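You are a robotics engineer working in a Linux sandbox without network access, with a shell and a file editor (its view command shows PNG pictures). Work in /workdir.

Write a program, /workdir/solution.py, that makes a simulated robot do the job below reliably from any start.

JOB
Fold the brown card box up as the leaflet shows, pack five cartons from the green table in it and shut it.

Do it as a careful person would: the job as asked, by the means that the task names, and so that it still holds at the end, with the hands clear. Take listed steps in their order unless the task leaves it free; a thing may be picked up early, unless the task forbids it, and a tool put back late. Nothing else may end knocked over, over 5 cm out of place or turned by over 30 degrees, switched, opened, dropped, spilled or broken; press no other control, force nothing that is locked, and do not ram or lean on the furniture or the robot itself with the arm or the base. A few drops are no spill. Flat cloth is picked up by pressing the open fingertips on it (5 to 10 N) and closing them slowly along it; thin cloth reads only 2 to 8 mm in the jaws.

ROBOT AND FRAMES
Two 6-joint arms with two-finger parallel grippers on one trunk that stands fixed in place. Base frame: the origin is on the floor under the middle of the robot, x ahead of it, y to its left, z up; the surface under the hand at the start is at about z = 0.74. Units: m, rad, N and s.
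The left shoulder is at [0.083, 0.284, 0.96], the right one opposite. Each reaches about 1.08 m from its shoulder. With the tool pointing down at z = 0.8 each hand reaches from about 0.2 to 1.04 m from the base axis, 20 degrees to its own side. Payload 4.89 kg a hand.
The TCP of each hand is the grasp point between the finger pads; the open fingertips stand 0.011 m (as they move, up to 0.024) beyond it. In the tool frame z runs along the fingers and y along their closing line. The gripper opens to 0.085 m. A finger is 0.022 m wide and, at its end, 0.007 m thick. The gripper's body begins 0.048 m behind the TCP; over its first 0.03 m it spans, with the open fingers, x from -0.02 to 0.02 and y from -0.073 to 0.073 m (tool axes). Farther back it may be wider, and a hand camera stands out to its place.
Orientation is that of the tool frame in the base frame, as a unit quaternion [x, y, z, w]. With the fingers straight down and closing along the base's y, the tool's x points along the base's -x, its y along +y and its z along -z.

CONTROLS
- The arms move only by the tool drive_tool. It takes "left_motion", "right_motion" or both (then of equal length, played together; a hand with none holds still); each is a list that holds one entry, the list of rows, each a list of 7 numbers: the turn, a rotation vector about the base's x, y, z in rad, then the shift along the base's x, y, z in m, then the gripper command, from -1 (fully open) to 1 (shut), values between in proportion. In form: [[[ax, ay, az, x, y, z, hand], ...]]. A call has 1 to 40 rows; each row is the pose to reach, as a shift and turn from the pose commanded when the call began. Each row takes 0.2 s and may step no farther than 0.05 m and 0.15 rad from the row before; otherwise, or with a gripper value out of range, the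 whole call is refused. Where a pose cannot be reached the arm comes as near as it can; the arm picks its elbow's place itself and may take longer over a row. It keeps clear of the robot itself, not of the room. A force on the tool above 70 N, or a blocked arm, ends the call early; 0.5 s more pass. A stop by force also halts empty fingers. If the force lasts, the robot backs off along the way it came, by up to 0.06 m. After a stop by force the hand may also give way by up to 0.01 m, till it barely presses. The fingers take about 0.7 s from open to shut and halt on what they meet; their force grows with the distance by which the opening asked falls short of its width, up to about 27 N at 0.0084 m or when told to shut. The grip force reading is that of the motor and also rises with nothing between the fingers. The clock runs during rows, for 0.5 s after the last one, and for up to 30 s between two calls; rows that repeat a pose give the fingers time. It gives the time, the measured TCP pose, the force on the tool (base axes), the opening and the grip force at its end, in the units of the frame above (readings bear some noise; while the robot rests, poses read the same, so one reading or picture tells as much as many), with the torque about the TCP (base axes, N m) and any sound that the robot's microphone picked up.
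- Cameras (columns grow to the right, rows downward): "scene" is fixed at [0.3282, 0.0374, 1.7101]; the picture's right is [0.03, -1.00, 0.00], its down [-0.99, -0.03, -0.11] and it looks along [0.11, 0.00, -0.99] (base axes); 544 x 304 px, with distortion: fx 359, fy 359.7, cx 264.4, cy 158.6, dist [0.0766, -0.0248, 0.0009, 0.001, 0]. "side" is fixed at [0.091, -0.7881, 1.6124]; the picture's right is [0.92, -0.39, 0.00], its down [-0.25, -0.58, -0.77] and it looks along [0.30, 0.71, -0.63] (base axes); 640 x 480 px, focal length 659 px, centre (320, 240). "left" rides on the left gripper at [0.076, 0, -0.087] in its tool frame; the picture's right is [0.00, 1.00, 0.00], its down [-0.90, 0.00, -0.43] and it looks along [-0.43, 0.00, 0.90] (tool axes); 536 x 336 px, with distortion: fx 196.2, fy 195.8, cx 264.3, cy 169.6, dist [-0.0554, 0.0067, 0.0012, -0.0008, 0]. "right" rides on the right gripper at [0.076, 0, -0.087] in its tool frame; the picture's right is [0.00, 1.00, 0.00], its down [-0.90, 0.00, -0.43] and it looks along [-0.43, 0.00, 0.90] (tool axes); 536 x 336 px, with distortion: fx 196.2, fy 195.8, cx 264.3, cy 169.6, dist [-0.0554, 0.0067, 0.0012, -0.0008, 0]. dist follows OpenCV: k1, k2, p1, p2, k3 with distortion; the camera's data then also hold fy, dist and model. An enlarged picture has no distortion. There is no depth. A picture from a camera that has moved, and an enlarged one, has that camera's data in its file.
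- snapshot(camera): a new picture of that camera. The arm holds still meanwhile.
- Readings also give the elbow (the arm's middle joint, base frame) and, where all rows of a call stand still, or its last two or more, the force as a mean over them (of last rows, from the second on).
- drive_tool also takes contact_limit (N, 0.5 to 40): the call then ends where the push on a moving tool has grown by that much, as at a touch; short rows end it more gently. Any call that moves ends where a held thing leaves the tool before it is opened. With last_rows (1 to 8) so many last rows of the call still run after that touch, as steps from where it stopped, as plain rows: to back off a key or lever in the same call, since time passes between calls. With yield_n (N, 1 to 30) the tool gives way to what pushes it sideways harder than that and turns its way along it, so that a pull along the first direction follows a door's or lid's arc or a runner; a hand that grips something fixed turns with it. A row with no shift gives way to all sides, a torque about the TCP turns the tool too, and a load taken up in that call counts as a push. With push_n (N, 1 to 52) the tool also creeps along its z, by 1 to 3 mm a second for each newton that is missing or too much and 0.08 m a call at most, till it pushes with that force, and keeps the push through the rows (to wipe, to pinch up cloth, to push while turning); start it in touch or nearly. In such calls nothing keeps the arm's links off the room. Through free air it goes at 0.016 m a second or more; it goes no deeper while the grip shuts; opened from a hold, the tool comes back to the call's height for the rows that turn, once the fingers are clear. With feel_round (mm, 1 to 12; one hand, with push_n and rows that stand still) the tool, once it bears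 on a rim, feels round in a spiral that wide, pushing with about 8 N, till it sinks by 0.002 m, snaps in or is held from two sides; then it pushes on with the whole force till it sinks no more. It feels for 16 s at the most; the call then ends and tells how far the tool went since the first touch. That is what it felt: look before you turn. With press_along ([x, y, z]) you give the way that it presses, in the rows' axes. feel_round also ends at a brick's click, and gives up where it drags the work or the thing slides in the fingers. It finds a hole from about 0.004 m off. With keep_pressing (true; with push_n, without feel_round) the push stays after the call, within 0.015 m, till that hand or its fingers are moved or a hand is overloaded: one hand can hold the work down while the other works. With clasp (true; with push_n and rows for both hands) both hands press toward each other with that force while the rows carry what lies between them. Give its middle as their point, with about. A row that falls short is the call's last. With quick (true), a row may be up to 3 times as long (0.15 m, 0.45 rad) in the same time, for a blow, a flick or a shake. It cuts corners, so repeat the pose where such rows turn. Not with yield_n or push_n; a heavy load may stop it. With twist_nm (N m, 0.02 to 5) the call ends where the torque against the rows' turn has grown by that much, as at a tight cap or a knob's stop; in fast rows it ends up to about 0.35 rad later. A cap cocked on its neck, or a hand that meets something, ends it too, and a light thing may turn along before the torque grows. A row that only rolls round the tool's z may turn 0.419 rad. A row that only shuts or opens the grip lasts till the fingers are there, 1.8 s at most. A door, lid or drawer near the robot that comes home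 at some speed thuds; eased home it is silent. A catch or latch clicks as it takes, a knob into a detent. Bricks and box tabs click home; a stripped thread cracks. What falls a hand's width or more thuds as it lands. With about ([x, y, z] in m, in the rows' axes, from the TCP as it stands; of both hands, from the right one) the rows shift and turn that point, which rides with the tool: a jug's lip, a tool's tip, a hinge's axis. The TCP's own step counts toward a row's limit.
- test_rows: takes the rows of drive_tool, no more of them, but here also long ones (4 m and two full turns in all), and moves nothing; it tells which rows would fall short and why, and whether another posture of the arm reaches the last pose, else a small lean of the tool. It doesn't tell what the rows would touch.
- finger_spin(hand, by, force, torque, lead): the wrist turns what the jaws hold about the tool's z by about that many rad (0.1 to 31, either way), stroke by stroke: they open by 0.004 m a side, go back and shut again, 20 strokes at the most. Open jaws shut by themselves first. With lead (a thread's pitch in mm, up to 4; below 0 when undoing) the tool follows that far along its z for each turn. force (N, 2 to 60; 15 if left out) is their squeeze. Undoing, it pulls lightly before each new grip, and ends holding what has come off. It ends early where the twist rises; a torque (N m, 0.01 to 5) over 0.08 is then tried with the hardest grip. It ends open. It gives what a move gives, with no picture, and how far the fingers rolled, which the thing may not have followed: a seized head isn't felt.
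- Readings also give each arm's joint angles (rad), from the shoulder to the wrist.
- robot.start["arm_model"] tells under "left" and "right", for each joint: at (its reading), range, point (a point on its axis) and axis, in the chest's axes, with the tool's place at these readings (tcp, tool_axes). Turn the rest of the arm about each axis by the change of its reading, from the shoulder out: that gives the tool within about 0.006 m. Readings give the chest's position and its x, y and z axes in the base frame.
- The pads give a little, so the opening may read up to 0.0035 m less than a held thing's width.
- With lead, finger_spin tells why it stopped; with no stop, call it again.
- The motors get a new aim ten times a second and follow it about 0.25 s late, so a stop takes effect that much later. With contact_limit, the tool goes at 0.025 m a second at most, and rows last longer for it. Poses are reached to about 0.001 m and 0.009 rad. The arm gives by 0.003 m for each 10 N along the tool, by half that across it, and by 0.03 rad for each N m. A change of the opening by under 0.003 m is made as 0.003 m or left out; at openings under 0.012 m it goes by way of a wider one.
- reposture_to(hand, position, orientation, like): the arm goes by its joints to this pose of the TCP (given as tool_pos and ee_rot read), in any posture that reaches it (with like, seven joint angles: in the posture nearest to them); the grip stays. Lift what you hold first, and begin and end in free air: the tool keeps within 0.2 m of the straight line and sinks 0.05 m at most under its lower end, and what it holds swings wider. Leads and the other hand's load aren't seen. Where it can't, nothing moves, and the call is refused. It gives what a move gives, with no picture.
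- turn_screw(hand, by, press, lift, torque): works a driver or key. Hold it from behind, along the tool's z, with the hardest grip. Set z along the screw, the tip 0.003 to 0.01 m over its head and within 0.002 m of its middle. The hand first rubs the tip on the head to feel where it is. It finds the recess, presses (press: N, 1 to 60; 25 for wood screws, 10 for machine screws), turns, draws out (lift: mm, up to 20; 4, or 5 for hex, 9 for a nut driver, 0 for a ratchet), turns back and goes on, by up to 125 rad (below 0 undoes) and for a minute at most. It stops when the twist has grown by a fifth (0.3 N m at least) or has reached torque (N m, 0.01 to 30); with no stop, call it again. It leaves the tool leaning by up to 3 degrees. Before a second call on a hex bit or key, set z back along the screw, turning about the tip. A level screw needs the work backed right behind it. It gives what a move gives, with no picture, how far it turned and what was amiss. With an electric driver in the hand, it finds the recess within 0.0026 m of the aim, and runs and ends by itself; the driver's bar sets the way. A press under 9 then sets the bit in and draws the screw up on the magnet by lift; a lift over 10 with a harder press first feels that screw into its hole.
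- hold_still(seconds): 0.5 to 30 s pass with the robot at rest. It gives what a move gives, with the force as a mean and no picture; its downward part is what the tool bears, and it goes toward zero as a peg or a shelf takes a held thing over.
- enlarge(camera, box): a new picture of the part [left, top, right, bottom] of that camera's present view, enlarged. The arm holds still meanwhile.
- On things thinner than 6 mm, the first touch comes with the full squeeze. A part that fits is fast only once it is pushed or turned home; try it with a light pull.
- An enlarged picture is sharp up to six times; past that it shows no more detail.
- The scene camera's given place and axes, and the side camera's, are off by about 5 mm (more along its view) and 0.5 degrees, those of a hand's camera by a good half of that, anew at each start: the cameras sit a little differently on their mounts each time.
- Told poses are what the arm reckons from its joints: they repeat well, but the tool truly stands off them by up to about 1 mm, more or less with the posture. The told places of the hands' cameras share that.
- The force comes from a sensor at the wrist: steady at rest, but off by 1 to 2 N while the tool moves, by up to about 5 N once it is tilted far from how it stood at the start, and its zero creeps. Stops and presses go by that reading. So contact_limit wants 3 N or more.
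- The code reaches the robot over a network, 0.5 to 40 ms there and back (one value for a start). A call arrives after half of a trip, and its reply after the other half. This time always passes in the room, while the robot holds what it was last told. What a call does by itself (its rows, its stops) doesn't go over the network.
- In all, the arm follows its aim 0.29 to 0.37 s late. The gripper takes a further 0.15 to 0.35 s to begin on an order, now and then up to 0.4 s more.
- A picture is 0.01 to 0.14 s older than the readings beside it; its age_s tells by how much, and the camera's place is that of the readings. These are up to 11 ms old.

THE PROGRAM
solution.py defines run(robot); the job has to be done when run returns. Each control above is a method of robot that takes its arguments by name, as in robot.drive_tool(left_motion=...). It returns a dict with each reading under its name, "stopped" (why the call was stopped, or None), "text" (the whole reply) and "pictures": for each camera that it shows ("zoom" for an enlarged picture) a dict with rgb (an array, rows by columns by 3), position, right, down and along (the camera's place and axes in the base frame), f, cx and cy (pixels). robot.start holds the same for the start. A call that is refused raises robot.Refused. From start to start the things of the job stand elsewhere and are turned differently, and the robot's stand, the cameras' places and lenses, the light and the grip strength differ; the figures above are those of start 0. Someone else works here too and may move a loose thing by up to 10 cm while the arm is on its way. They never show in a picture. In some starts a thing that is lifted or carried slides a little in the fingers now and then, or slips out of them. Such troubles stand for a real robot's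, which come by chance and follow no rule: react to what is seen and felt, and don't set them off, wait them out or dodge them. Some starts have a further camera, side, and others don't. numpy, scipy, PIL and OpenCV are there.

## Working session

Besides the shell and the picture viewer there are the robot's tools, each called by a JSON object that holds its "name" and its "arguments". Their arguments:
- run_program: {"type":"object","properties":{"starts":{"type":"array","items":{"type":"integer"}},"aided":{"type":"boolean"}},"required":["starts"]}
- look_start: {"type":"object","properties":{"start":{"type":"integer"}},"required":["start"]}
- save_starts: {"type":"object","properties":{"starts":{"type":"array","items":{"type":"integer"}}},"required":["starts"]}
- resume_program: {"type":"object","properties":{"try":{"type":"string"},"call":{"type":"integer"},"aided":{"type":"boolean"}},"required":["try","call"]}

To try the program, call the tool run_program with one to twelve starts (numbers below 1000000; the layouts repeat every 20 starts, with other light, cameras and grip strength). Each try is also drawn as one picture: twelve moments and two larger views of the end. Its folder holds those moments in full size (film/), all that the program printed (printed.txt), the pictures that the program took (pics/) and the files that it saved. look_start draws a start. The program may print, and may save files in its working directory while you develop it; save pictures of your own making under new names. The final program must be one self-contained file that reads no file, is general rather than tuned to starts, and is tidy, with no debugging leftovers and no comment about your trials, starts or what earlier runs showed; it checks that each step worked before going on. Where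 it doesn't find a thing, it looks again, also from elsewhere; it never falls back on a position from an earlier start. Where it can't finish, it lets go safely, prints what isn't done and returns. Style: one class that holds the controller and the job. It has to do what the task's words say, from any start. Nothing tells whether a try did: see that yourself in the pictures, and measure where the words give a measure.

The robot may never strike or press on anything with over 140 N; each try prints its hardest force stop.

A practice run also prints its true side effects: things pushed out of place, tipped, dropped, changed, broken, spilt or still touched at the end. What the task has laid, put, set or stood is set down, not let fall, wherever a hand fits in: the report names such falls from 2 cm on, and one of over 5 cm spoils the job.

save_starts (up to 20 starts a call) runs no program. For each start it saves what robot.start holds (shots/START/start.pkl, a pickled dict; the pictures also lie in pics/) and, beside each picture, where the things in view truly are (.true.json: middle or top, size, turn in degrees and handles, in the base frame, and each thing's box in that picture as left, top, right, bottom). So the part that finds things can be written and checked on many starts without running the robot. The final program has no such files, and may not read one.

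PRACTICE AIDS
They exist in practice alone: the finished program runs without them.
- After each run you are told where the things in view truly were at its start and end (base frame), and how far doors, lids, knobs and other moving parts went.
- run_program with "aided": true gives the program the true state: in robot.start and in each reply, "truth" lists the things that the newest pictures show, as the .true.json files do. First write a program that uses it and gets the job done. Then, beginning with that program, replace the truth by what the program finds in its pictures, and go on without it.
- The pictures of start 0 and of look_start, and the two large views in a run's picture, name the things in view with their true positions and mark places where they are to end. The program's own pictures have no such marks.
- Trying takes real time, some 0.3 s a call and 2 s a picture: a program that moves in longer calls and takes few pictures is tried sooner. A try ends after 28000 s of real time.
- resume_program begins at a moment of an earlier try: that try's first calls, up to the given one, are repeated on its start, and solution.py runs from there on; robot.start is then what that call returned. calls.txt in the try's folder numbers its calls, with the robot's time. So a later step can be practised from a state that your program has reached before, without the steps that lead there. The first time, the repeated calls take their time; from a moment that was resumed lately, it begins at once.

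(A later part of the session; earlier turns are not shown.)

```bash
cd /workdir && cat parts/p2_vision.py parts/p3_look.py
```

```text
    # ------------------------------------------------------------------ pictures

    def view(self, camera, picture=None):
        """A picture with its camera's data, its colours scaled so that the table reads (1, 1, 1)."""
        picture = picture or self.robot.snapshot(camera=camera)['pictures'][camera]
        rgb = picture['rgb'].astype(np.float32) + 1
        soft = cv2.GaussianBlur(rgb, (0, 0), 1)
        green = (soft[..., 0] < 0.94 * soft[..., 1]) & (soft[..., 2] < 0.88 * soft[..., 1])
        if green.mean() > 0.03:
            self.cast[camera] = np.median(soft[green] / soft[green][:, 1:2], axis=0) * np.median(soft[green][:, 1])
        return dict(picture, camera=camera, rgb=rgb / self.cast[camera], position=np.array(picture['position']) * 1e3,
                    axes=np.array([picture['right'], picture['down'], picture['along']]).T)

    @staticmethod
    def colours(rgb):
        """Masks of table green, card brown and carton red among scaled colours."""
        red, blue = np.log(rgb[..., 0] / rgb[..., 1]), np.log(rgb[..., 2] / rgb[..., 1])
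        return ((rgb[..., 0] > 0.25) & (abs(red) < 0.17) & (abs(blue) < 0.16),
                (rgb[..., 0] > 0.6) & (abs(red - 0.49) < 0.17) & (abs(blue + 0.09) < 0.12),
                (rgb[..., 0] > 0.7) & (red > 0.68) & (blue > -0.14))

    def eye(self, view):
        """The camera's place and axes, with the correction found for its mount."""
        mount = self.mount[view['camera']]
        return (view['position'] + view['axes'] @ mount[:3],
                view['axes'] @ Rotation.from_rotvec(mount[3:]).as_matrix())

    def project(self, view, points):
        position, axes = self.eye(view)
        q = (points - position) @ axes
        x, y = np.moveaxis(q[..., :2] / np.maximum(q[..., 2:], 5), -1, 0)
        k1, k2, p1, p2, k3 = view.get('dist', np.zeros(5))
        r = np.minimum(x * x + y * y, 3.5)
        gain = 1 + r * (k1 + r * (k2 + r * k3))
        x, y = x * gain + 2 * p1 * x * y + p2 * (r + 2 * x * x), y * gain + p1 * (r + 2 * y * y) + 2 * p2 * x * y
        return np.stack([view['cx'] + view['f'] * x, view['cy'] + view.get('fy', view['f']) * y], -1)

    @staticmethod
    def sample(view, pixels):
        """The colours at an array of pixel places; black outside the picture."""
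        return cv2.remap(view['rgb'], pixels.astype(np.float32), None, cv2.INTER_LINEAR, borderValue=(0.01,) * 3)

    def level_grid(self, middle, half, cell, height=0.):
        x, y = (np.arange(-h, h + cell / 2, cell) + m for m, h in zip(middle, half))
        return np.stack(np.meshgrid(x, y, [self.table + height], indexing='ij'), -1)[:, :, 0]

    def plan_view(self, view, middle, half, cell, height=0.):
        """The picture laid onto a level grid: the grid's points and their colours."""
        grid = self.level_grid(middle, half, cell, height)
        return grid, self.sample(view, self.project(view, grid))

    @staticmethod
    def cover(solids, grid):
        """The cells of a level grid that lie under convex solids."""
        mask = np.zeros(grid.shape[:2], np.uint8)
        for solid in solids:
            corners = (solid - grid[0, 0])[:, 1::-1] / (grid[1, 0, 0] - grid[0, 0, 0])
            cv2.fillConvexPoly(mask, cv2.convexHull(np.round(corners * 16).astype(np.int32)), 1, shift=4)
        return mask

    def distance_from(self, solids, grid):
        return cv2.distanceTransform(1 - self.cover(solids, grid), cv2.DIST_L2, 5) * (grid[1, 0, 0] - grid[0, 0, 0])

    def shadow(self, view, solids, grid):
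        """The cells of a level grid that convex solids hide from a camera."""
        position = self.eye(view)[0]
        rays = [solid - position for solid in solids]
        return self.cover([position + ray * (grid[0, 0, 2] - position[2]) / np.minimum(ray[:, 2:], -5) for ray in rays], grid)

    # ------------------------------------------------------------------ models and their fit

    def placed(self, points, place):
        """Points of a thing that lies at place (x, y, yaw) on the table, in the base frame."""
        c, s = np.cos(place[2]), np.sin(place[2])
        return points @ np.array([[c, s, 0], [-s, c, 0], [0, 0, 1]]) + [place[0], place[1], self.table]

    @staticmethod
    def box_plates(fold):
        """The corners of each plate of the box, in the box frame, at these fold angles."""
        maps = {None: (np.eye(3), np.zeros(3))}
        for name, (parent, out, distance, _) in PANELS.items():
            angle, crease = fold.get(name, 0), out * distance + UP * MID
            turn = (np.eye(3) + (cosd(angle) - 1) * (np.outer(out, out) + np.outer(UP, UP))
                    + sind(angle) * (np.outer(UP, out) - np.outer(out, UP)))
            matrix, shift = maps[parent]
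            maps[name] = matrix @ turn, matrix @ (crease - turn @ crease) + shift
        return [corners @ maps[name][0].T + maps[name][1] for name, corners in PLATES]

    def outline(self, view, solids, usable, place, spacing):
        """Points on the outline of a thing as the camera sees it, and the outline's normals in the picture."""
        position, axes = self.eye(view)
        hulls, points, ahead, outside = [], [], [], []
        for solid, use in zip(solids, usable):
            q = (self.placed(solid, place) - position) @ axes
            if q[:, 2].min() < 10:
                continue
            flat = q[:, :2] / q[:, 2:]
            order = cv2.convexHull(flat.astype(np.float32), returnPoints=False)[:, 0]
            sides = np.roll(flat[order], -1, 0) - flat[order]
            normals = sides[:, ::-1] * [1, -1] / np.maximum(np.linalg.norm(sides, axis=1), 1e-9)[:, None]
            hulls.append((normals, (normals * flat[order]).sum(1)))
            for first, second, normal in zip(order, np.roll(order, -1), normals):
                length = np.linalg.norm(solid[second] - solid[first])
                for t in np.arange(3, length - 2.5, spacing) / length if use else ():
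                    seen = q[first] + (q[second] - q[first]) * t
                    points.append(solid[first] + (solid[second] - solid[first]) * t)
                    ahead.append(points[-1] + (solid[second] - solid[first]) / length)
                    outside.append(seen[:2] / seen[2] + np.outer([2.5, 6], normal) / seen[2])
        if not points:
            return np.zeros((0, 3)), np.zeros((0, 2))
        covered = np.any([(np.array(outside) @ normals.T < offsets).all(2).any(1) for normals, offsets in hulls], 0)
        points, ahead = np.array(points)[~covered], np.array(ahead)[~covered]
        along = self.project(view, self.placed(ahead, place)) - self.project(view, self.placed(points, place))
        return points, along[:, ::-1] * [1, -1] / np.maximum(np.linalg.norm(along, axis=1), 1e-9)[:, None]

    def card_edges(self, view, pixels, normals, reach):
        """Along each normal, where brown gives way to green, and whether such a place was found."""
        steps = np.arange(-reach - 3, reach + 3.1, 0.5)
        rgb = self.sample(view, pixels[:, None] + steps[:, None] * normals[:, None])
        green, brown, _ = self.colours(rgb)
        level = rgb[..., 0] - rgb[..., 1]
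        fall = (level[:, 4:-8] + level[:, 5:-7] - level[:, 7:-5] - level[:, 8:-4])
        best = np.where(brown[:, :-12] & green[:, 12:], fall, 0)[:, 1:-1].argmax(1) + 1
        before, peak, after = (fall[np.arange(len(best)), best + i] for i in (-1, 0, 1))
        found = (brown[:, :-12] & green[:, 12:])[np.arange(len(best)), best] & (peak > np.maximum(before, after))
        offsets = steps[best + 6] + 0.25 * (after - before) / np.maximum(2 * peak - before - after, 1e-3)
        return pixels + normals * offsets[:, None], found, green[:, 6:-6].any(1) | brown[:, 6:-6].any(1)

    def fit_box(self, views, place, calibrate=(), reaches=(12, 6, 3)):
        """Fit the box's place, and the mounts of the cameras to calibrate, to its outline in the pictures.

        Gives the place and the share of the outline in sight that lies where the model has it.
        """
        solids = self.box_plates(self.fold)
        usable = [name not in self.springy for name, _ in PLATES]
        scales = np.array([1, 1, 0.005] + [3, 3, 3, 0.005, 0.005, 0.005] * len(calibrate))
        x = np.concatenate([place, *[self.mount[camera] for camera in calibrate]])

        def misses(x):
            self.mount.update(zip(calibrate, x[3:].reshape(-1, 6)))
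            return np.concatenate([((self.project(view, self.placed(points, x)) - edges) * normals).sum(1)
                                   for view, points, edges, normals in marks] + [0.5 * x[3:] / scales[3:]])

        for reach in reaches:
            marks, in_sight = [], 0
            for view in views:
                points, normals = self.outline(view, solids, usable, x, 4)
                if len(points):
                    edges, found, seen = self.card_edges(view, self.project(view, self.placed(points, x)), normals, reach)
                    marks.append((view, points[found], edges[found], normals[found]))
                    in_sight += seen.sum()
            if sum(len(mark[1]) for mark in marks) < 25:
                return place, 0.
            x = least_squares(misses, x, x_scale=scales, loss='soft_l1', f_scale=0.5, max_nfev=25).x
        return x[:3], (abs(misses(x)) < 1.5).sum() / in_sight

    def match(self, view, grid, votes, solids, place, yaws, half):
        """The score and place at which a thing best covers the votes for it, with votes against it all round."""
        cell = grid[1, 0, 0] - grid[0, 0, 0]
        patch = self.level_grid(place[:2], (half, half), cell, grid[0, 0, 2] - self.table)
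        best = []
        for yaw in yaws:
            inside = self.shadow(view, [self.placed(solid, (*place[:2], yaw)) for solid in solids], patch)
            ring = cv2.dilate(inside, np.ones((9, 9), np.uint8)) - inside
            score = cv2.matchTemplate(votes, np.float32(inside / inside.sum() - ring / ring.sum()), cv2.TM_CCORR) / 2
            row, column = np.array(np.unravel_index(score.argmax(), score.shape)) + len(patch) // 2
            best.append((score.max(), *grid[row, column, :2], yaw))
        return max(best)[0], np.array(max(best)[1:])

    def search_box(self, view):
        """The place at which the box best matches the brown in a picture."""
        grid, rgb = self.plan_view(view, (520, 0), (560, 640), 4)
        green, brown, _ = self.colours(rgb)
        place = self.place
        for _ in range(2):
            place = self.match(view, grid, np.float32(brown) - green, self.box_plates(self.fold), place,
                               np.radians(np.arange(0, 360, 4)), 280)[1]
        return place

    def match_carton(self, view, place, reach, turn, cell):
        """The score and place of the carton that lies within reach and turn of a place."""
        grid, rgb = self.plan_view(view, place[:2], (64 + reach, 64 + reach), cell, 12)
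        green, brown, red = self.colours(rgb)
        votes = np.float32(np.select([red, green, brown, rgb[..., 0] > 1.3], [1, -1, -0.4, 0.8]))
        yaws = place[2] + np.radians(np.arange(-turn, turn + 1, 2 * cell))
        return self.match(view, grid, votes, [CARTON_SOLID], place, yaws, 64)

    def cartons_in(self, view):
        """The scores and places of the cartons that a picture shows."""
        grid, rgb = self.plan_view(view, (540, 0), (400, 680), 2, 12)
        red = cv2.blur(np.float32(self.colours(rgb)[2]), (9, 9))
        found = []
        while red.max() > 0.3:
            peak = grid[np.unravel_index(red.argmax(), red.shape)]
            red[np.linalg.norm(grid - peak, axis=2) < 20] = 0
            score, place = self.match_carton(view, (*peak[:2], 0), 32, 90, 2)
            if score > 0.45:
                found.append((score, place))
                cover = self.shadow(view, [self.placed(CARTON_SOLID, place)], grid)
                red[cv2.dilate(cover, np.ones((7, 7), np.uint8)) > 0] = 0
        return found

    def map_table(self, views):
        """Find the table's front edge and ends, and how far the room behind the box reaches."""
        greens = []
        for view in views:
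            grid, rgb = self.plan_view(view, (560, 0), (440, 880), 4)
            green = self.colours(cv2.GaussianBlur(rgb, (0, 0), 0.8))[0]
            greens.append(cv2.morphologyEx(np.uint8(green), cv2.MORPH_OPEN, np.ones((3, 3), np.uint8)))
        green = np.any(greens, axis=0)
        x, y = grid[:, 0, 0], grid[0, :, 1]
        self.front_edge = x[green.sum(1) > 25][0]
        self.ends = y[green.sum(0) > 15][[0, -1]]
        box = self.shadow(views[0], [self.placed(solid, self.place) for solid in self.box_plates(self.fold)], grid)
        blocked = ~green & (cv2.dilate(box, np.ones((9, 9), np.uint8)) == 0) & (x > self.front_edge + 150)[:, None]
        blocked = cv2.morphologyEx(np.uint8(blocked), cv2.MORPH_OPEN, np.ones((25, 25), np.uint8))
        self.back_limit = np.where(blocked, x[:, None], x[-1]).min(0)
        self.table_y = y

    # ------------------------------------------------------------------ looking

    def survey(self, ahead=0.):
        """Pictures of the whole table, with both hands out of the way."""
        self.hover({hand: self.lookout(hand, ahead) for hand in HANDS}, 150)
        return [self.view(camera) for camera in self.mount]

    def find_box(self):
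        """Search the whole table for the box."""
        for ahead in (0, 90, -70):
            views = self.survey(ahead)
            for view in views:
                place, share = self.fit_box([view], self.search_box(view), reaches=(8, 5, 3))
                if share > 0.6:
                    self.place = place
                    return views
        raise Failed('the box is not to be seen')

    def find_cartons(self, views):
        """Note the cartons that lie outside the box, as the best of the pictures shows each."""
        self.cartons = []
        for _, place in sorted((found for view in views for found in self.cartons_in(view)), key=lambda f: -f[0]):
            a, v = yawed(-self.place[2]).apply([*(place - self.place)[:2], 0])[:2]
            if (abs(a) > 96 or abs(v) > 52 or 'inner' not in self.fold) and all(
                    np.linalg.norm((place - known)[:2]) > 22 for known in self.cartons):
                self.cartons.append(place)

    def track(self, views, least=0.7):
        """Correct the box's place from close pictures; fails if the box is not about where it was."""
        place, share = self.fit_box(views, self.place)
        if share < least or np.linalg.norm((place - self.place)[:2]) > 25 or abs(place[2] - self.place[2]) > 0.06:
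            raise Failed('the box has moved')
        self.place = place

    def approach(self, poses, height=110., least=0.7):
        """Bring the hands over their poses at the box, look again, and come down."""
        self.hover(poses, height)
        before = self.place
        self.track([self.view(hand) for hand in poses], least)
        self.descend({hand: self.carried(pose, before, self.place) for hand, pose in poses.items()})

    def feel_table(self):
        """Find the table's height by a touch on the blank."""
        hand = 'left' if self.place[1] > 0 else 'right'
        self.approach({hand: self.at(18 * UP, TOOL_DOWN)}, least=0.4)
        self.go({hand: self.shifted(hand, -36 * UP)}, step=1.5, contact_limit=5)
        if not self.reply['stopped']:
            raise Failed('the table was not felt')
        self.go({hand: self.shifted(hand, -2 * UP)}, step=1, wait=0.4)
        self.table += self.tip_height(hand) - CARD

    def calibrate(self):
        """Find how the cameras sit on their mounts, from views of the flat blank from all round."""
        self.mount = {camera: np.zeros(6) for camera in self.mount}
        self.find_box()
        self.feel_table()
        middle, views = self.placed(42 * V, self.place), []
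        middle[0] = min(middle[0], self.back_limit[abs(self.table_y - middle[1]) < 200].min() - 200)
        for hand in sorted(HANDS, key=self.tip_height):
            for roll, height in ((0, 90), (1.7, 150), (-1.7, 150)):
                pose = self.upright((*middle[:2], self.arm_heading(hand, middle) + roll), height, 85)
                self.hover({hand: pose, other(hand): self.lookout(other(hand))}, 90)
                views.append(self.view(hand))
            self.hover({hand: self.lookout(hand)})
        views.append(self.view('scene'))
        self.place = self.fit_box(views, self.place, tuple(self.mount), (14, 9, 5, 3))[0]
        for view in views:
            place, share = self.fit_box([view], self.place, reaches=(3,))
            if share < 0.7 or np.linalg.norm((place - self.place)[:2]) > 2.5:
                raise Failed('the views of the blank disagree')

    def overhead(self, v):
        """A picture from straight over the box at v, after which the box's place is up to date."""
        hand = self.hand_on(-V)
        rotation = min((self.tool(side, side, -12) for side in (V, -V)),
                       key=lambda rotation: self.wrist_roll(hand, self.at(v * V, rotation)))
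        position = self.placed(v * V + 250 * UP, self.place) - rotation.apply([76, 0, -87])
        self.hover({other(hand): self.lookout(other(hand))}, 135)
        self.hover({hand: (position, rotation, 85.)}, 135)
        view = self.view(hand)
        self.track([view])
        return view

    def measure(self, view, ranges):
        """Find the fold angles, within their ranges, at which the box best covers the brown in a picture."""
        grid, rgb = self.plan_view(view, self.placed(42 * V, self.place)[:2], (300, 300), 1.5)
        green, brown, _ = self.colours(rgb)
        votes = np.float32(brown) - green
        expected = dict(self.fold)

        def score(name, angle):
            solids = [self.placed(solid, self.place) for solid in self.box_plates({**self.fold, name: angle})]
            return votes[self.shadow(view, solids, grid) > 0].sum() - 0.3 * abs(angle - expected.get(name, 0))

        for _ in range(2):
            for name, (low, high) in ranges.items():
                rough = max(np.arange(low, high + 1, 6), key=lambda angle: score(name, angle))
                self.fold[name] = max(rough + np.arange(-4, 5), key=lambda angle: score(name, angle))
```

```bash
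cd /workdir && cat parts/p4_fold.py
```

```text
    # ------------------------------------------------------------------ folding a panel that lies flat

    def catch_edge(self, hand, rotation, crease, out, length):
        """Press on a flat panel's edge, lift it by friction and let it down; it then stays clear of the table.

        Gives how much farther out than expected the edge was felt.
        """
        def beside(gap, z):
            return self.at(crease + out * (length + shift + gap - z * z / (2 * length)) + UP * z, rotation, 85, out)

        free, shift = self.force(hand) @ out, 0.
        self.go({hand: [beside(6, -1.8), beside(-4, -1.8)]}, step=3)
        for _ in range(5):
            lacking = 12 - (self.force(hand) @ out - free)
            if abs(lacking) < 2:
                break
            shift -= np.clip(lacking / 3, -3, 3)
            self.go({hand: beside(-4, -1.8)}, step=1.5)
        if abs(shift) > 8:
            raise Failed('the edge of the card was not felt')
        self.go({hand: [beside(-4, z) for z in (-1, 0, 1, 2, 3, 4)] + [beside(-4, min(16, 0.35 * length))]}, step=2.5, wait=1.4)
        self.go({hand: [beside(-3, 7), beside(1, 3), beside(6, 3)]}, step=2)
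        return shift - 0.3

    def raise_panel(self, hand, rotation, crease, out, length):
        """Lift a flat panel by its edge with one open finger until it stays well up."""
        def on_edge(angle, gap=0.):
            squeeze = np.interp(angle, [0, 25, 50], [4, 3.5, 0])
            below = np.interp(angle, [0, 32, 55], [2, 2.5, 9])
            return self.at(crease + out * (shift + length * cosd(angle) + MID * sind(angle) - squeeze + gap)
                           + UP * (MID + length * sind(angle) - below), rotation, 85, out)

        shift = self.catch_edge(hand, rotation, crease, out, length)
        self.go({hand: [on_edge(0, 10), on_edge(0)]}, step=3)
        self.go({hand: [on_edge(angle) for angle in (1, 2, 3.5, 5, 7, *range(10, 56, 3))]})
        self.go({hand: self.shifted(hand, 0 * UP, 55)}, wait=1.6)
        self.go({hand: [self.shifted(hand, 20 * out), self.shifted(hand, 20 * out + (length - 8) * UP)]}, step=10)

    def behind_panel(self, rotation, crease, out, length, angle, slide=0.):
        """The shut fingers against the outer face of a panel at this angle, near its edge."""
        if angle < 90:
            return self.at(crease + out * (length * cosd(angle) + MID * sind(angle) + 12)
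                           + UP * max(3, MID + length * sind(angle) - 13), rotation)
        normal = out * sind(angle) - UP * cosd(angle)
        point = crease + MID * (UP + normal) + (length - 13 + slide) * (out * cosd(angle) + UP * sind(angle))
        position = self.touching(point, normal, rotation)[0]
        return np.r_[position[:2], max(position[2], self.table + 27)], rotation, 0.

    def fold_panel(self, name, hand, holder, v, length, angle, seconds):
        """Raise a panel and hold it bent well past the angle at which it is to stay, for the card springs back."""
        _, out, distance, _ = PANELS[name]
        crease, rotation = out * distance + v * V, self.leaning(hand, out, 4)
        outside = self.at(crease + (length + 15) * out + 4 * UP, rotation)
        flat = self.fold.get(name, 0) < 22
        start = self.at(crease + (length + 7) * out + 8 * UP, rotation, 85, out) if flat else outside
        self.approach({other(hand): holder, hand: start})
        self.press(other(hand), 23)
        self.springy.add(name)
        if flat:
            self.raise_panel(hand, rotation, crease, out, length)
            self.go({hand: self.at(crease + (length + 15) * out + (length + 8) * UP, rotation)}, step=15, wait=0.8)
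            self.go({hand: self.at(crease + (length + 15) * out + 4 * UP, rotation)}, step=12)
        angles = np.r_[np.arange(15, angle - 21, 6), np.linspace(angle - 21, angle, 8)]
        self.go({hand: [self.behind_panel(rotation, crease, out, length, bend) for bend in angles]})
        self.rest(seconds)
        self.fold[name] = 0.58 * angle
        back = [self.behind_panel(rotation, crease, out, length, bend, min(12, (angle - bend) / 4))
                for bend in np.linspace(angle, 100, 7)]
        self.go({hand: back + [self.at(crease + 20 * out + (length + 8) * UP, rotation)]}, step=8)
        self.release(other(hand))

    # ------------------------------------------------------------------ side walls and ears

    def fold_side(self, name):
        out = PANELS[name][1]
        hand = self.hand_on(out)
        holder = self.at(-32 * out + 12 * UP, self.leaning(other(hand), -out, 20))
        self.springy |= {('ear', name[1], j) for j in (1, -1)}
        self.fold_panel(name, hand, holder, 0, 45, 157, 9)
        self.fold.update({('ear', name[1], j): -20 for j in (1, -1)})

    def behind_ear(self, k, j, angle):
        """The shut fingers low on the outer face of an ear, so that they don't tip the side wall."""
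        wall, inward = k * A * cosd(86) + UP * sind(86), -k * A * sind(86) + UP * cosd(86)
        along, normal = j * V * cosd(angle) + inward * sind(angle), j * V * sind(angle) - inward * cosd(angle)
        point = k * 96.5 * A + j * 51.1 * V + MID * (UP + normal) + 42 * along + 8 * wall
        level = unit(normal * [1, 1, 0])
        rotation = self.tool(j * V, level, 12 + 10 * max(0, cosd(angle)))
        return self.at(point + level * (10 * abs(level[1]) + 6.5 * abs(level[0])), rotation)

    def fold_ears(self, names):
        """Fold ears in, with the other hand holding the blank down at its other end."""
        for j in (-1, 1):
            hand, sides = self.hand_on(j * V), [name[1] for name in names if name[2] == j]
            angle = 135 if j < 0 else 150
            for k in sides:
                if k == sides[0]:
                    holder = self.at(-77 * j * V + 16 * UP, self.tool(-j * V, -j * V, 25), 85)
                    self.approach({other(hand): holder, hand: self.behind_ear(k, j, -42)})
                    self.press(other(hand), 21)
                else:
                    self.hover({hand: self.behind_ear(k, j, -42)}, 65)
                    self.descend({hand: self.behind_ear(k, j, -42)})
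                self.go({hand: [self.behind_ear(k, j, bend) for bend in np.linspace(-34, angle, 24)]})
                self.rest(7)
                self.fold['ear', k, j] = 0.58 * angle
                self.go({hand: [self.behind_ear(k, j, bend) for bend in np.linspace(angle, 62, 9)]})
            if sides:
                self.release(other(hand))

    # ------------------------------------------------------------------ the front wall, its top and the inner wall

    @staticmethod
    def front_point(wall, bend, along):
        """A point on the inner wall's outer face, with the front wall at an angle and the two top creases bent."""
        def toward(angle):
            return -V * cosd(angle) + UP * sind(angle)

        first = min(bend / 2, 10) + np.clip(0.93 * (bend - 20), 0, 82)
        return (-54.6 * V + MID * UP + 45.4 * toward(wall) + 6.4 * toward(wall + first)
                + along * toward(wall + bend) - MID * toward(wall + bend + 90))

    def on_inner_wall(self, wall, bend, along=28., lean=20.):
        normal = -V * sind(wall + bend) - UP * cosd(wall + bend)
        point = self.front_point(wall, bend, along) + normal * 10 * abs(sind(wall + bend + lean))
        return self.at(point, self.tool(-V, -V, lean))

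    def square_sides(self, hand):
        """Push the side walls upright, so that the ears lie below the front wall's top."""
        rotation = self.tool(-V, -V, 15)
        for k in (1, -1):
            outside = self.at((128 * k, -15, 28), rotation)
            self.hover({hand: outside}, 65)
            self.descend({hand: outside})
            self.go({hand: self.at((107.5 * k, -15, 28), rotation)}, step=4, wait=1)
            self.go({hand: self.at((122 * k, -15, 32), rotation)}, step=5)

    def raise_front(self, hand):
        def on_edge(wall, gap=0.):
            point = self.front_point(wall, min(1.5 * wall, 20), 42.2) - UP * min(9, 1 + wall / 5)
            return self.at(point + V * (4 * max(0, 1 - wall / 40) - shift - gap), rotation, min(85, 130 - 1.1 * wall), -V)

        rotation = self.leaning(hand, -V, 4)
        beside = self.at((0, -155.6, 8), rotation, 85, -V)
        self.hover({hand: beside}, 65)
        self.descend({hand: beside})
        shift = self.catch_edge(hand, rotation, -54.6 * V, -V, 94)
        self.go({hand: [on_edge(0, 10), on_edge(0)]}, step=3)
        self.go({hand: [on_edge(wall) for wall in (1, 2, 3, 4, 6, 8, 10, 12, 14, *range(17, 45, 3), *range(48, 82, 4))]})
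        self.rest(3)
        self.fold['front'] = 44
        self.go({hand: [on_edge(wall) for wall in (70, 55, 40, 30)]})

    def roll_front_over(self, hand):
        """Push the front wall upright and its top over the ears, and the inner wall down inside."""
        position, rotation, _ = self.on_inner_wall(40, 8)
        outside = (position - self.way(45 * V), rotation, 0.)
        self.hover({hand: outside}, 100)
        self.descend({hand: outside})
        self.go({hand: [self.on_inner_wall(wall, 0.2 * wall) for wall in np.linspace(40, 90, 11)]}, step=10)
        stages = np.array([(90, 18, 28, 20), (91, 72, 30, 20), (82, 80, 28, 20), (70, 90, 27, 20), (70, 120, 30, 14),
                           (80, 128, 37, 8), (88, 140, 38, 2)])
        for first, last in zip(stages, stages[1:]):
            self.go({hand: [self.on_inner_wall(*stage) for stage in np.linspace(first, last, 9)[1:]]})
            if np.linalg.norm(self.force(hand)) > 50:
                raise Failed('the inner wall jams on the ears')
        self.press_home(hand)

    def press_home(self, hand):
        """Push the inner wall's lower edge to the slots, then press the wall's top till the tabs click in."""
        rotation = self.tool(-V, -V, -4)
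        self.go({other(hand): self.shifted(other(hand), -4 * UP)}, step=2)
        self.go({hand: [self.at((0, -13, 14), rotation), self.at((0, -13, 4), rotation)]}, step=3)
        self.go({hand: [self.at((0, v, z), rotation) for v, z in ((-20, 4), (-28, 5), (-36, 6), (-45, 6))]}, step=1.5, wait=1)
        self.go({hand: self.shifted(hand, 15 * V)}, step=5)
        rotation = self.tool(-V, -V, 5)
        self.go({hand: [self.shifted(hand, 55 * UP), self.at((0, -51, 60), rotation)]}, step=15)
        self.go({hand: self.at((0, -51, 36), rotation)}, step=2, wait=2)
        self.go({hand: self.shifted(hand, 26 * UP)}, step=4)

    def fold_front(self):
        hand, holder = self.hand_on(-V), self.hand_on(V)
        self.approach({holder: self.at((0, 40, 16), self.tool(V, V, 35)), hand: self.at((100, -15, 80), self.tool(-V, -V, 15))})
        self.press(holder, 22)
        self.springy |= {'front', 'top', 'inner'}
        self.square_sides(hand)
        if self.fold.get('front', 0) < 20:
            self.raise_front(hand)
        self.heard = ''
        self.roll_front_over(hand)
        self.release(holder)
        self.fold.update(front=89.4, top=85, inner=94)

    # ------------------------------------------------------------------ the lid

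    def fold_lid_panel(self, name):
        hand = self.hand_on(V)
        if name == 'flap':
            self.fold_panel(name, hand, self.at((0, 110, 14), self.tool(-V, -V, 30)), 0, 37.5, 116, 5)
        else:
            self.fold_panel(name, hand, self.at((-35 * name[1], 112, 14), self.tool(-V, -V, 28)), 163, 36.8, 165, 8)

    @staticmethod
    def lid_point(wall, bend, along, flap=0., down=0.):
        """A point on the outer face of the lid, or so far down the flap, and that face's normal."""
        def toward(angle):
            return V * cosd(angle) + UP * sind(angle)

        normal = toward(wall + bend + flap - 90)
        return (54.5 * V + MID * (UP + normal) + 45.1 * toward(wall) + along * toward(wall + bend)
                + down * toward(wall + bend + flap)), normal

    def over_rim(self):
        return self.at((0, -46, 58), self.tool(-V, -V, 25))

    def raise_back(self):
        """Take the flap between the fingers and lift the lid and the back wall by it."""
        def on_flap(wall, opening=0., short=0.):
            bend, flap = min(0.6 * wall, 9), rest - min(wall / 3, 15)
            point, normal = self.lid_point(wall, bend, 98.9, flap, 20 + short)
            return self.at(point - MID * normal, self.leaning(hand, V, 90 - wall - bend - flap), opening)

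        hand, holder, rest = self.hand_on(V), self.hand_on(-V), self.fold['flap']
        self.approach({holder: self.over_rim(), hand: on_flap(0, 34, 24)})
        self.press(holder, 18)
        self.springy |= {'back', 'lid'}
        self.go({hand: on_flap(0, 34, 3)}, step=8)
        self.go({hand: on_flap(0)}, wait=1.2)
        self.go({hand: [on_flap(wall) for wall in range(2, 56, 3)]})
        self.rest(5)
        self.fold.update(back=23, lid=0, flap=60)
        self.go({hand: [on_flap(wall) for wall in range(50, 28, -4)]})
        self.go({hand: self.shifted(hand, 0 * UP, 40)}, wait=1.2)
        self.go({hand: on_flap(28, 40, 60)}, step=15)
        self.release(holder)

    def roll_lid_over(self, hand):
        """Push the back wall upright and tip the lid until its wings are inside the box."""
        def behind_corner(wall):
            shaft, across = V * sind(35) + UP * cosd(35), V * cosd(35) - UP * sind(35)
            return self.at(self.lid_point(wall, 5 + wall / 20, 98.9)[0] - 22 * shaft + 12.8 * across, rotation)

        def on_lid(wall, bend, along, opening):
            return self.touching(*self.lid_point(wall, bend, along), rotation, opening, -V)

        rotation, rest = self.leaning(hand, V, 35), int(self.fold['back']) - 4
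        self.approach({other(hand): self.over_rim(), hand: (behind_corner(rest)[0] + self.way(20 * V), rotation, 0.)}, 150)
        self.press(other(hand), 18)
        self.go({hand: [behind_corner(wall) for wall in range(rest, 70, 4)]})
        self.go({hand: [on_lid(*stage, 0) for stage in np.linspace((72, 9, 74), (85, 10, 66), 6)]})
        self.go({hand: [on_lid(85, 10, 66, opening) for opening in np.linspace(0, 68, 12)]}, wait=0.6)
        self.go({hand: [on_lid(92, bend, 66, 68) for bend in np.linspace(12, 47, 17)]})
        self.release(other(hand))
        self.go({other(hand): self.shifted(other(hand), (0, -45, 10))})
        self.go({hand: [on_lid(91, 54, 64, 68), self.astride(hand, 30), self.astride(hand, 28)]}, step=3)

    def astride(self, hand, ajar):
        """One open finger on the lid, which stands ajar, and the other behind the back wall."""
        heel, toe = np.array([0, 55.9, 36]), self.lid_point(90, 90 - ajar, 62)[0]
        lean = np.degrees(np.arctan2(toe[2] - heel[2], heel[1] - toe[1]))
        return self.at(toe, self.leaning(hand, V, lean), 68, -V)

    def shut_lid(self):
        """Bring the lid down with one hand while the other steers the flap in behind the front wall."""
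        def on_flap(ajar, flap):
            down = np.interp(flap - ajar, [20, 75], [24, 27])
            return self.touching(*self.lid_point(90, 90 - ajar, 98.9, flap, down), rotation)

        hand, helper = self.hand_on(V), self.hand_on(-V)
        self.roll_lid_over(hand)
        rotation = self.tool(-V, -V, 15)
        self.go({helper: [self.at((0, -95, 100), rotation), on_flap(33, 45), on_flap(28, 55)]}, step=15)
        self.go({helper: [on_flap(28, flap) for flap in np.linspace(55, 110, 15)]}, wait=0.6)
        stages = np.linspace((28, 110), (19, 107), 10)
        self.go({helper: [on_flap(*stage) for stage in stages], hand: [self.astride(hand, ajar) for ajar, _ in stages]})
        self.go({helper: [self.shifted(helper, (0, -12, 2)), self.shifted(helper, (0, -12, 40)),
                          self.at((0, -30, 92), rotation)]}, step=15)
        self.go({helper: self.at((0, -30, 70), rotation)}, step=4)
        self.go({hand: self.shifted(hand, (0, 30, 60))})
        self.go({helper: self.at((0, -28, 48), rotation)}, step=3)
        self.rest(5)
        self.fold.update(back=88, lid=93, flap=86)
        self.go({helper: self.shifted(helper, 40 * UP)}, step=5)
```

```bash
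cd /workdir && cat parts/p5_job.py dev.py lg
```

```text
    # ------------------------------------------------------------------ cartons

    def carton_pose(self, hand, place, height, opening):
        """The pose across a carton's middle, with the fingertips at a height over the table."""
        return min((self.upright((*place[:2], place[2] + turn), height, opening) for turn in (0, np.pi)),
                   key=lambda pose: self.wrist_roll(hand, pose))

    def pick_carton(self, place, height):
        """Look at a carton from close by and take it; gives the hand."""
        hand = 'left' if place[1] > 0 else 'right'
        self.hover({hand: self.carton_pose(hand, place, 70, 46), other(hand): self.lookout(other(hand))}, height)
        self.go({hand: self.carton_pose(hand, place, 70, 46)})
        score, place = self.match_carton(self.view(hand), place, 18, 14, 1)
        if score < 0.55:
            raise Failed('the carton has moved')
        self.descend({hand: self.carton_pose(hand, place, 10, 46)})
        self.go({hand: self.carton_pose(hand, place, 10, 21)}, wait=1)
        if not 21.8 < self.opening(hand) < 25.5:
            raise Failed('the fingers missed the carton')
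        self.carrier = hand
        return hand

    def let_go(self, hand, opening):
        self.carrier = None
        self.go({hand: self.shifted(hand, 0 * UP, opening)}, wait=0.8)
        self.go({hand: self.shifted(hand, 60 * UP)}, step=15)

    def room_needed(self, places):
        """A grid on the table, and each cell's distance from the blank as it lies at any of these places."""
        grid = self.level_grid((560, 0), (440, 880), 4)
        solids = [self.placed(solid, place) for place in places for solid in self.box_plates({})]
        return grid, self.distance_from(solids, grid)

    def clear_away(self, places):
        """Lay aside the cartons that are in the way of the box at any of these places."""
        grid, room = self.room_needed(places)
        x, y = grid[..., 0], grid[..., 1]
        depth = cv2.erode(np.float32(self.back_limit)[None], np.ones((1, 61), np.uint8))
        spots = ((room > 100) & (x > self.front_edge + 80) & (x < depth - 110) & (y > self.ends[0] + 80)
                 & (y < self.ends[1] - 80) & (abs(np.hypot(x - 60, abs(y) - 420) - 540) < 220))
        for i, place in sorted(enumerate(self.cartons), key=lambda item: -abs(item[1][1])):
            if room[self.cover([self.placed(CARTON_SOLID, place)], grid) > 0].min(initial=999) > 50:
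                continue
            others = [self.placed(CARTON_SOLID, known) for known in self.cartons if known is not place]
            free = spots & (y * place[1] > 0) & (self.distance_from(others, grid) > 60)
            if not free.any():
                raise Failed('there is no room to lay a carton aside')
            spot = np.r_[min(grid[free][:, :2], key=lambda cell: np.linalg.norm(cell - place[:2])), 0]
            hand = self.pick_carton(place, 110)
            self.hover({hand: self.carton_pose(hand, spot, 40, 21)}, 40)
            self.descend({hand: self.carton_pose(hand, spot, 10.3, 21)})
            self.let_go(hand, 40)
            self.cartons[i] = spot

    def pack_carton(self, place, slot):
        """Set a carton across the box, clear of its neighbour, and slide it to its place in the row."""
        def over(a, height):
            return self.carton_pose(hand, (*self.placed(np.array([a, 4, 0]), self.place)[:2], self.place[2] + np.pi / 2), height, 21)

        hand = self.pick_carton(place, 135)
        self.hover({hand: over(slot[0], 40)}, 125 if hand == self.hand_on(V) else 66)
        self.track([self.view(hand)])
        self.descend({hand: over(slot[0], 14.5)})
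        self.go({hand: [over(slot[1], 14.5), over(slot[1], 13)]}, step=4)
        self.let_go(hand, 26)
        self.packed.append(slot)

    def pack(self):
        for slot in SLOTS:
            if slot not in self.packed:
                if not self.cartons:
                    raise Failed('no more cartons are to be seen')
                self.pack_carton(self.cartons.pop(), slot)

    # ------------------------------------------------------------------ the place to work at

    def choose_work_place(self):
        """The box is folded with its lid toward one arm and its front toward the other, midway on the table."""
        back = self.back_limit[abs(self.table_y) < 280].min()
        side = 1 if self.way(V)[1] > 0 else -1
        self.work_place = np.array([min(max(500, self.front_edge + 180), back - 215), -40 * side, (1 - side) * np.pi / 2])

    def drag_path(self):
        """The box's places on its way to the work place, clear of what stands behind it."""
        start = np.array([*self.placed(42 * V, self.place)[:2], self.place[2]])
        end = np.array([*self.placed(42 * V, self.work_place)[:2], start[2] + wrap(self.work_place[2] - start[2])])
        corners, path = np.vstack(self.box_plates({})), []
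        for t in np.linspace(0, 1, 17):
            middle = start + (end - start) * t
            place = np.r_[self.placed(-42 * V, middle)[:2], middle[2]]
            x, y = self.placed(corners, place).T[:2]
            place[0] -= min(max(0, (x + 25 - np.interp(y, self.table_y, self.back_limit)).max()), 400 * t)
            path.append(place)
        return path

    def drag_box(self):
        """Take the box by a side wall and slide it to the work place."""
        def roll(grip):
            hand, k, rotation = grip
            return max(self.wrist_roll(hand, self.carried(self.at(96.5 * k * A, rotation), self.place, place)) for place in path)

        path = self.drag_path()
        hand, k, rotation = min([(self.hand_on(k * A), k, self.tool(j * V)) for k in (1, -1) for j in (1, -1)], key=roll)
        self.hover({other(hand): self.lookout(other(hand))}, 135)
        self.approach({hand: self.at((97 * k, 0, 24), rotation, 24)}, 135)
        self.go({hand: self.at((96.5 * k, 0, 24), rotation)}, wait=1)
        path, grip = self.drag_path(), self.goal[hand]
        self.go({hand: [self.carried(grip, self.place, place) for place in path]}, step=20)
        self.place = path[-1]
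        self.go({hand: self.shifted(hand, 0 * UP, 20)}, wait=0.8)
        self.go({hand: self.shifted(hand, 60 * UP)}, step=20)

    def arrange(self):
        """Find everything anew, make room, and bring the box to the work place once it can be taken by a wall."""
        views = self.find_box()
        self.find_cartons(views)
        if self.work_place is None:
            self.map_table(views)
            self.choose_work_place()
        if 'back' not in self.fold:
            self.clear_away(self.drag_path())
        offset = self.place - self.work_place
        if self.sides_up and (np.linalg.norm(offset[:2]) > 25 or abs(wrap(offset[2])) > 0.15):
            self.drag_box()

    # ------------------------------------------------------------------ the job

    def attempt(self, step, tries=4):
        """Do a step, which checks itself; after a failure find everything anew and do it again."""
        for count in range(tries):
            try:
                if count:
                    self.retreat()
                    if self.work_place is not None:
                        self.arrange()
                return step()
            except Failed as failure:
                self.carrier = None
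                reason = failure
        raise reason

    def outside(self, names, low, high):
        return [name for name in names if not low <= self.fold.get(name, 0) <= high]

    def sides(self):
        names = [('side', k) for k in (1, -1)]
        for name in self.outside(names, 80, 100):
            self.fold_side(name)
        self.measure(self.overhead(0), {name: (0, 100) for name in names})
        if self.outside(names, 80, 100):
            raise Failed('a side wall does not stay up')
        self.sides_up = True

    def ears(self):
        names = [('ear', k, j) for k in (1, -1) for j in (1, -1)]
        self.fold_ears(self.outside(names, 60, 110))
        self.measure(self.overhead(0), {name: (-40, 90) for name in names})
        if self.outside(names, 60, 110):
            raise Failed('an ear does not stay in')

    def front(self):
        self.fold_front()
        self.measure(self.overhead(0), {'front': (0, 90)})
        if 'click' not in self.heard or self.fold['front'] < 80:
            raise Failed('the tabs have not clicked into their slots')
        self.fold.update({name: 89.5 for name in PANELS if name[0] in ('side', 'ear') or name == 'front'})
        self.springy.clear()

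    def lid_panels(self):
        wings = [('wing', k) for k in (1, -1)]
        for name in self.outside(wings, 88, 115) + self.outside(['flap'], 52, 85):
            self.fold_lid_panel(name)
        self.measure(self.overhead(150), {name: (0, 120) for name in wings + ['flap']})
        if self.outside(wings, 88, 115) + self.outside(['flap'], 52, 85):
            raise Failed('a wing or the flap does not stay folded')

    def back(self):
        self.raise_back()
        self.measure(self.overhead(60), {'back': (0, 50)})
        if self.fold['back'] < 12:
            raise Failed('the back wall does not stay raised')

    def shut(self):
        self.shut_lid()
        self.overhead(0)

    def run(self):
        self.sides_up = False
        steps = [('find the box', lambda: self.map_table(self.find_box())), ('calibrate the cameras', self.calibrate),
                 ('make room', self.arrange), ('fold the side walls up', self.sides),
                 ('bring the box between the arms', self.arrange), ('fold the ears in', self.ears),
                 ('lock the front wall', self.front), ('fold the wings and the flap', self.lid_panels),
                 ('raise the back wall', self.back), ('pack five cartons', self.pack), ('shut the lid', self.shut)]
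        for i, (_, step) in enumerate(steps):
            try:
                self.attempt(step)
            except Failed as failure:
                print(f'Stopped: {failure}. Not done:', '; '.join(name for name, _ in steps[i:]))
                self.retreat()
                break
        else:
            print('The box is folded, packed and shut.')
        self.hover({hand: self.lookout(hand) for hand in HANDS}, 150)


def run(robot):
    BoxPacker(robot).run()


# ======================= development only =======================
import pickle, sys, os, time
_f = open('log.txt', 'w')
def log(*a): _f.write(' '.join(map(str, a))+'\n'); _f.flush()
def fm(v, n=1): return '['+' '.join(f'{x:.{n}f}' for x in v)+']'
def short(k): return {'lid': 'lid', 'lid flap': 'flap'}.get(k, ''.join(w[0] for w in k.split()))
class Spy:
    def __init__(s, robot): s.r = robot; s.n = 0; s.truth = None; s.start = robot.start; s.Refused = robot.Refused
    def __getattr__(s, k):
        def f(**kw):
            s.n += 1; r = getattr(s.r, k)(**kw)
            if r.get('pictures') and r.get('truth') is not None: s.truth = r['truth']
            return r
        return f
class Dev(BoxPacker):
    verbose = True; film = ()
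    def __init__(s, robot):
        super().__init__(Spy(robot)); s.nv = 0; s.side = robot.start['pictures'].get('side')
    def box_truth(s):
        F = {t['name'][15:]: t for t in s.robot.truth or [] if t['name'].startswith('brown')}
        if '' not in F: return None, F
        b = F['']; yaw = np.radians(b['yaw']); c = np.array(b['centre'][:2])*1e3
        P = {'': (0, 0), 'inside': (0, 1.7), 'left side': (-96.5, 0), 'right side': (96.5, 0), 'front wall': (0, -54.6), 'back wall': (0, 54.5)}
        if 'back' not in s.fold and 'back' not in s.springy:
            P.update({'lid': (0, 99.6), 'lid flap': (0, 198.5), 'left lid wing': (-92.2, 149.3), 'right lid wing': (92.2, 149.3)})
        pts = [(P[k], np.array(t.get('pivot', t.get('centre', t.get('top')))[:2])*1e3) for k, t in F.items() if k in P]
        m = np.array([complex(*a) for a, _ in pts]); o = np.array([complex(*b) for _, b in pts])
        yaw = np.angle(((m-m.mean()).conj()*(o-o.mean())).sum()+1e4*np.exp(1j*yaw)); c = (o-m*np.exp(1j*yaw)).mean()
        return np.array([c.real, c.imag, yaw]), F
    def err(s, place=None):
        T, F = s.box_truth(); place = s.place if place is None else place
        if T is None: return 'no truth'
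        e = yawed(-T[2]).apply([*(place-T)[:2], 0])
        return f'err {fm(e[:2])} {np.degrees(wrap(place[2]-T[2])):.2f} tilt {F[""].get("tilt")} '+' '.join(f"{short(k)}={t['now']:.0f}" for k, t in sorted(F.items()) if 'now' in t and abs(t['now']) > 1.5)
    def state(s): return {k: v for k, v in s.__dict__.items() if k in ('mount', 'cast', 'table', 'front_edge', 'ends', 'table_y', 'back_limit', 'work_place', 'place', 'fold', 'springy', 'cartons', 'packed', 'sides_up', 'goal')}
    def view(s, camera, picture=None):
        picture = picture or s.robot.snapshot(camera=camera)['pictures'][camera]
        s.nv += 1; pickle.dump(dict(camera=camera, picture=picture, truth=s.robot.truth, true_place=s.box_truth()[0], state=s.state(), call=s.robot.n, by=[sys._getframe(i).f_code.co_name for i in range(1, 6)]), open(f'v{s.nv:03d}.pkl', 'wb'))
        return super().view(camera, picture)
    def fit_box(s, views, place, calibrate=(), reaches=(12, 6, 3)):
        t = time.process_time(); p, share = super().fit_box(views, place, calibrate, reaches)
        log(f'   fit v{s.nv}', [v['camera'][0] for v in views], f'share {share:.2f} moved {np.linalg.norm((p-place)[:2]):.1f}', s.err(p), f'({time.process_time()-t:.1f}s)')
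        if calibrate: log('   mounts', *[fm(m[:3])+fm(np.degrees(m[3:]), 2) for m in s.mount.values()], 'table', round(s.table, 2))
        return p, share
    def measure(s, view, ranges):
        super().measure(view, ranges); log('   measure', {k: float(s.fold[k]) for k in ranges}, s.err())
    def match_carton(s, view, place, reach, turn, cell, *a):
        score, p = super().match_carton(view, place, reach, turn, cell, *a)
        T = [t for t in s.robot.truth or [] if t['name'] == 'carton']
        if cell == 1:
            o = ''
            if T:
                t = min(T, key=lambda t: np.linalg.norm(np.array(t['centre'][:2])*1e3-p[:2]))
                o = 'err '+fm(yawed(-p[2]).apply([*(p[:2]-np.array(t['centre'][:2])*1e3), 0])[:2])+f" {np.degrees(wrap(p[2]-np.radians(t['yaw']), np.pi)):.0f} z {t['centre'][2]} tilt {t.get('tilt')}"
            log(f'   carton v{s.nv} score {score:.2f} at', fm(p[:2], 0), 'moved', fm((p-place)[:2]), o)
        return score, p
    def find_cartons(s, views):
        super().find_cartons(views); log('   cartons', *[fm(c[:2], 0) for c in s.cartons], 'edge', s.front_edge, 'work', s.work_place)
    def drive(s, rows, **kw):
        super().drive(rows, **kw); r = s.reply
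        names = [sys._getframe(i).f_code.co_name for i in range(2, 5)]
        plain = names[0] in ('hover', 'descend', 'release')
        o = f"#{s.robot.n} t={r['time_s']:.0f} {names[0]}:{sys._getframe(2).f_lineno}"+('<'+names[1] if plain else ''); show = not plain and s.verbose
        for h in HANDS:
            p, R = s.measured(h); F = s.force(h)
            if h in rows:
                tip = yawed(-s.place[2]).apply(p+R.apply(UP)*tip_reach(s.opening(h))-[*s.place[:2], s.table]); e = yawed(-s.place[2]).apply(p-s.goal[h][0])
                o += f" |{h[0]} {fm(tip, 0)}"+(f" e{fm(e)}" if abs(e).max() > 1.3 else '')+f" F{fm(F, 0)} w{s.opening(h):.1f}"
                show |= plain and (np.linalg.norm(F) > 4 or abs(e).max() > 2)
            elif np.linalg.norm(F) > 3: o += f" |{h[0]} F{fm(F, 0)}"
        if r['stopped']: o += ' STOP '+str(r['stopped'])[:330]; show = True
        extra = [l for l in r['text'].split('\n') if l and not l.startswith(('time_s', 'left_', 'right_', 'left joints', 'right joints', 'chest', 'stopped', 'stops so'))]
        if extra: o += ' TXT '+' / '.join(extra)[:330]; show = True
        if show: log(o)
        if names[0] in s.film: s.peek()
    def peek(s, pt=(0, 0, 40), half=160):
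        if s.side is None:
            try: s.side = s.robot.snapshot(camera='side')['pictures']['side']
            except s.robot.Refused: s.side = dict(s.robot.snapshot(camera='scene')['pictures']['scene'], scene=1)
        p = s.side; q = s.placed(np.array(pt, float), s.place)/1e3-p['position']; d = q@p['along']
        x = p['cx']+p['f']*(q@p['right'])/d; y = p['cy']+p['f']*(q@p['down'])/d
        h, w = p['rgb'].shape[:2]; a = p['f']*half/1e3/d; b = a*h/w
        s.robot.enlarge(camera='scene' if 'scene' in p else 'side', box=[int(max(0, x-a)), int(max(0, y-b)), int(min(w, x+a)), int(min(h, y+b))]); log('      peek', s.err())
    def attempt(s, step, tries=4):
        log(f'== {step.__name__} at call {s.robot.n}'); pickle.dump(s.state(), open(f'state_{step.__name__}_{s.robot.n}.pkl', 'wb'))
        return super().attempt(step, tries)
_init = Failed.__init__
def _log_failure(self, *a): _init(self, *a); log('!! FAILED', *a)
Failed.__init__ = _log_failure
def run(robot): Dev(robot).run()
#!/bin/bash
d=$(ls -d runs/${1}* | tail -1); cat $(find $d -name log.txt); grep -A12 Traceback $d/printed.txt | tail -12
```

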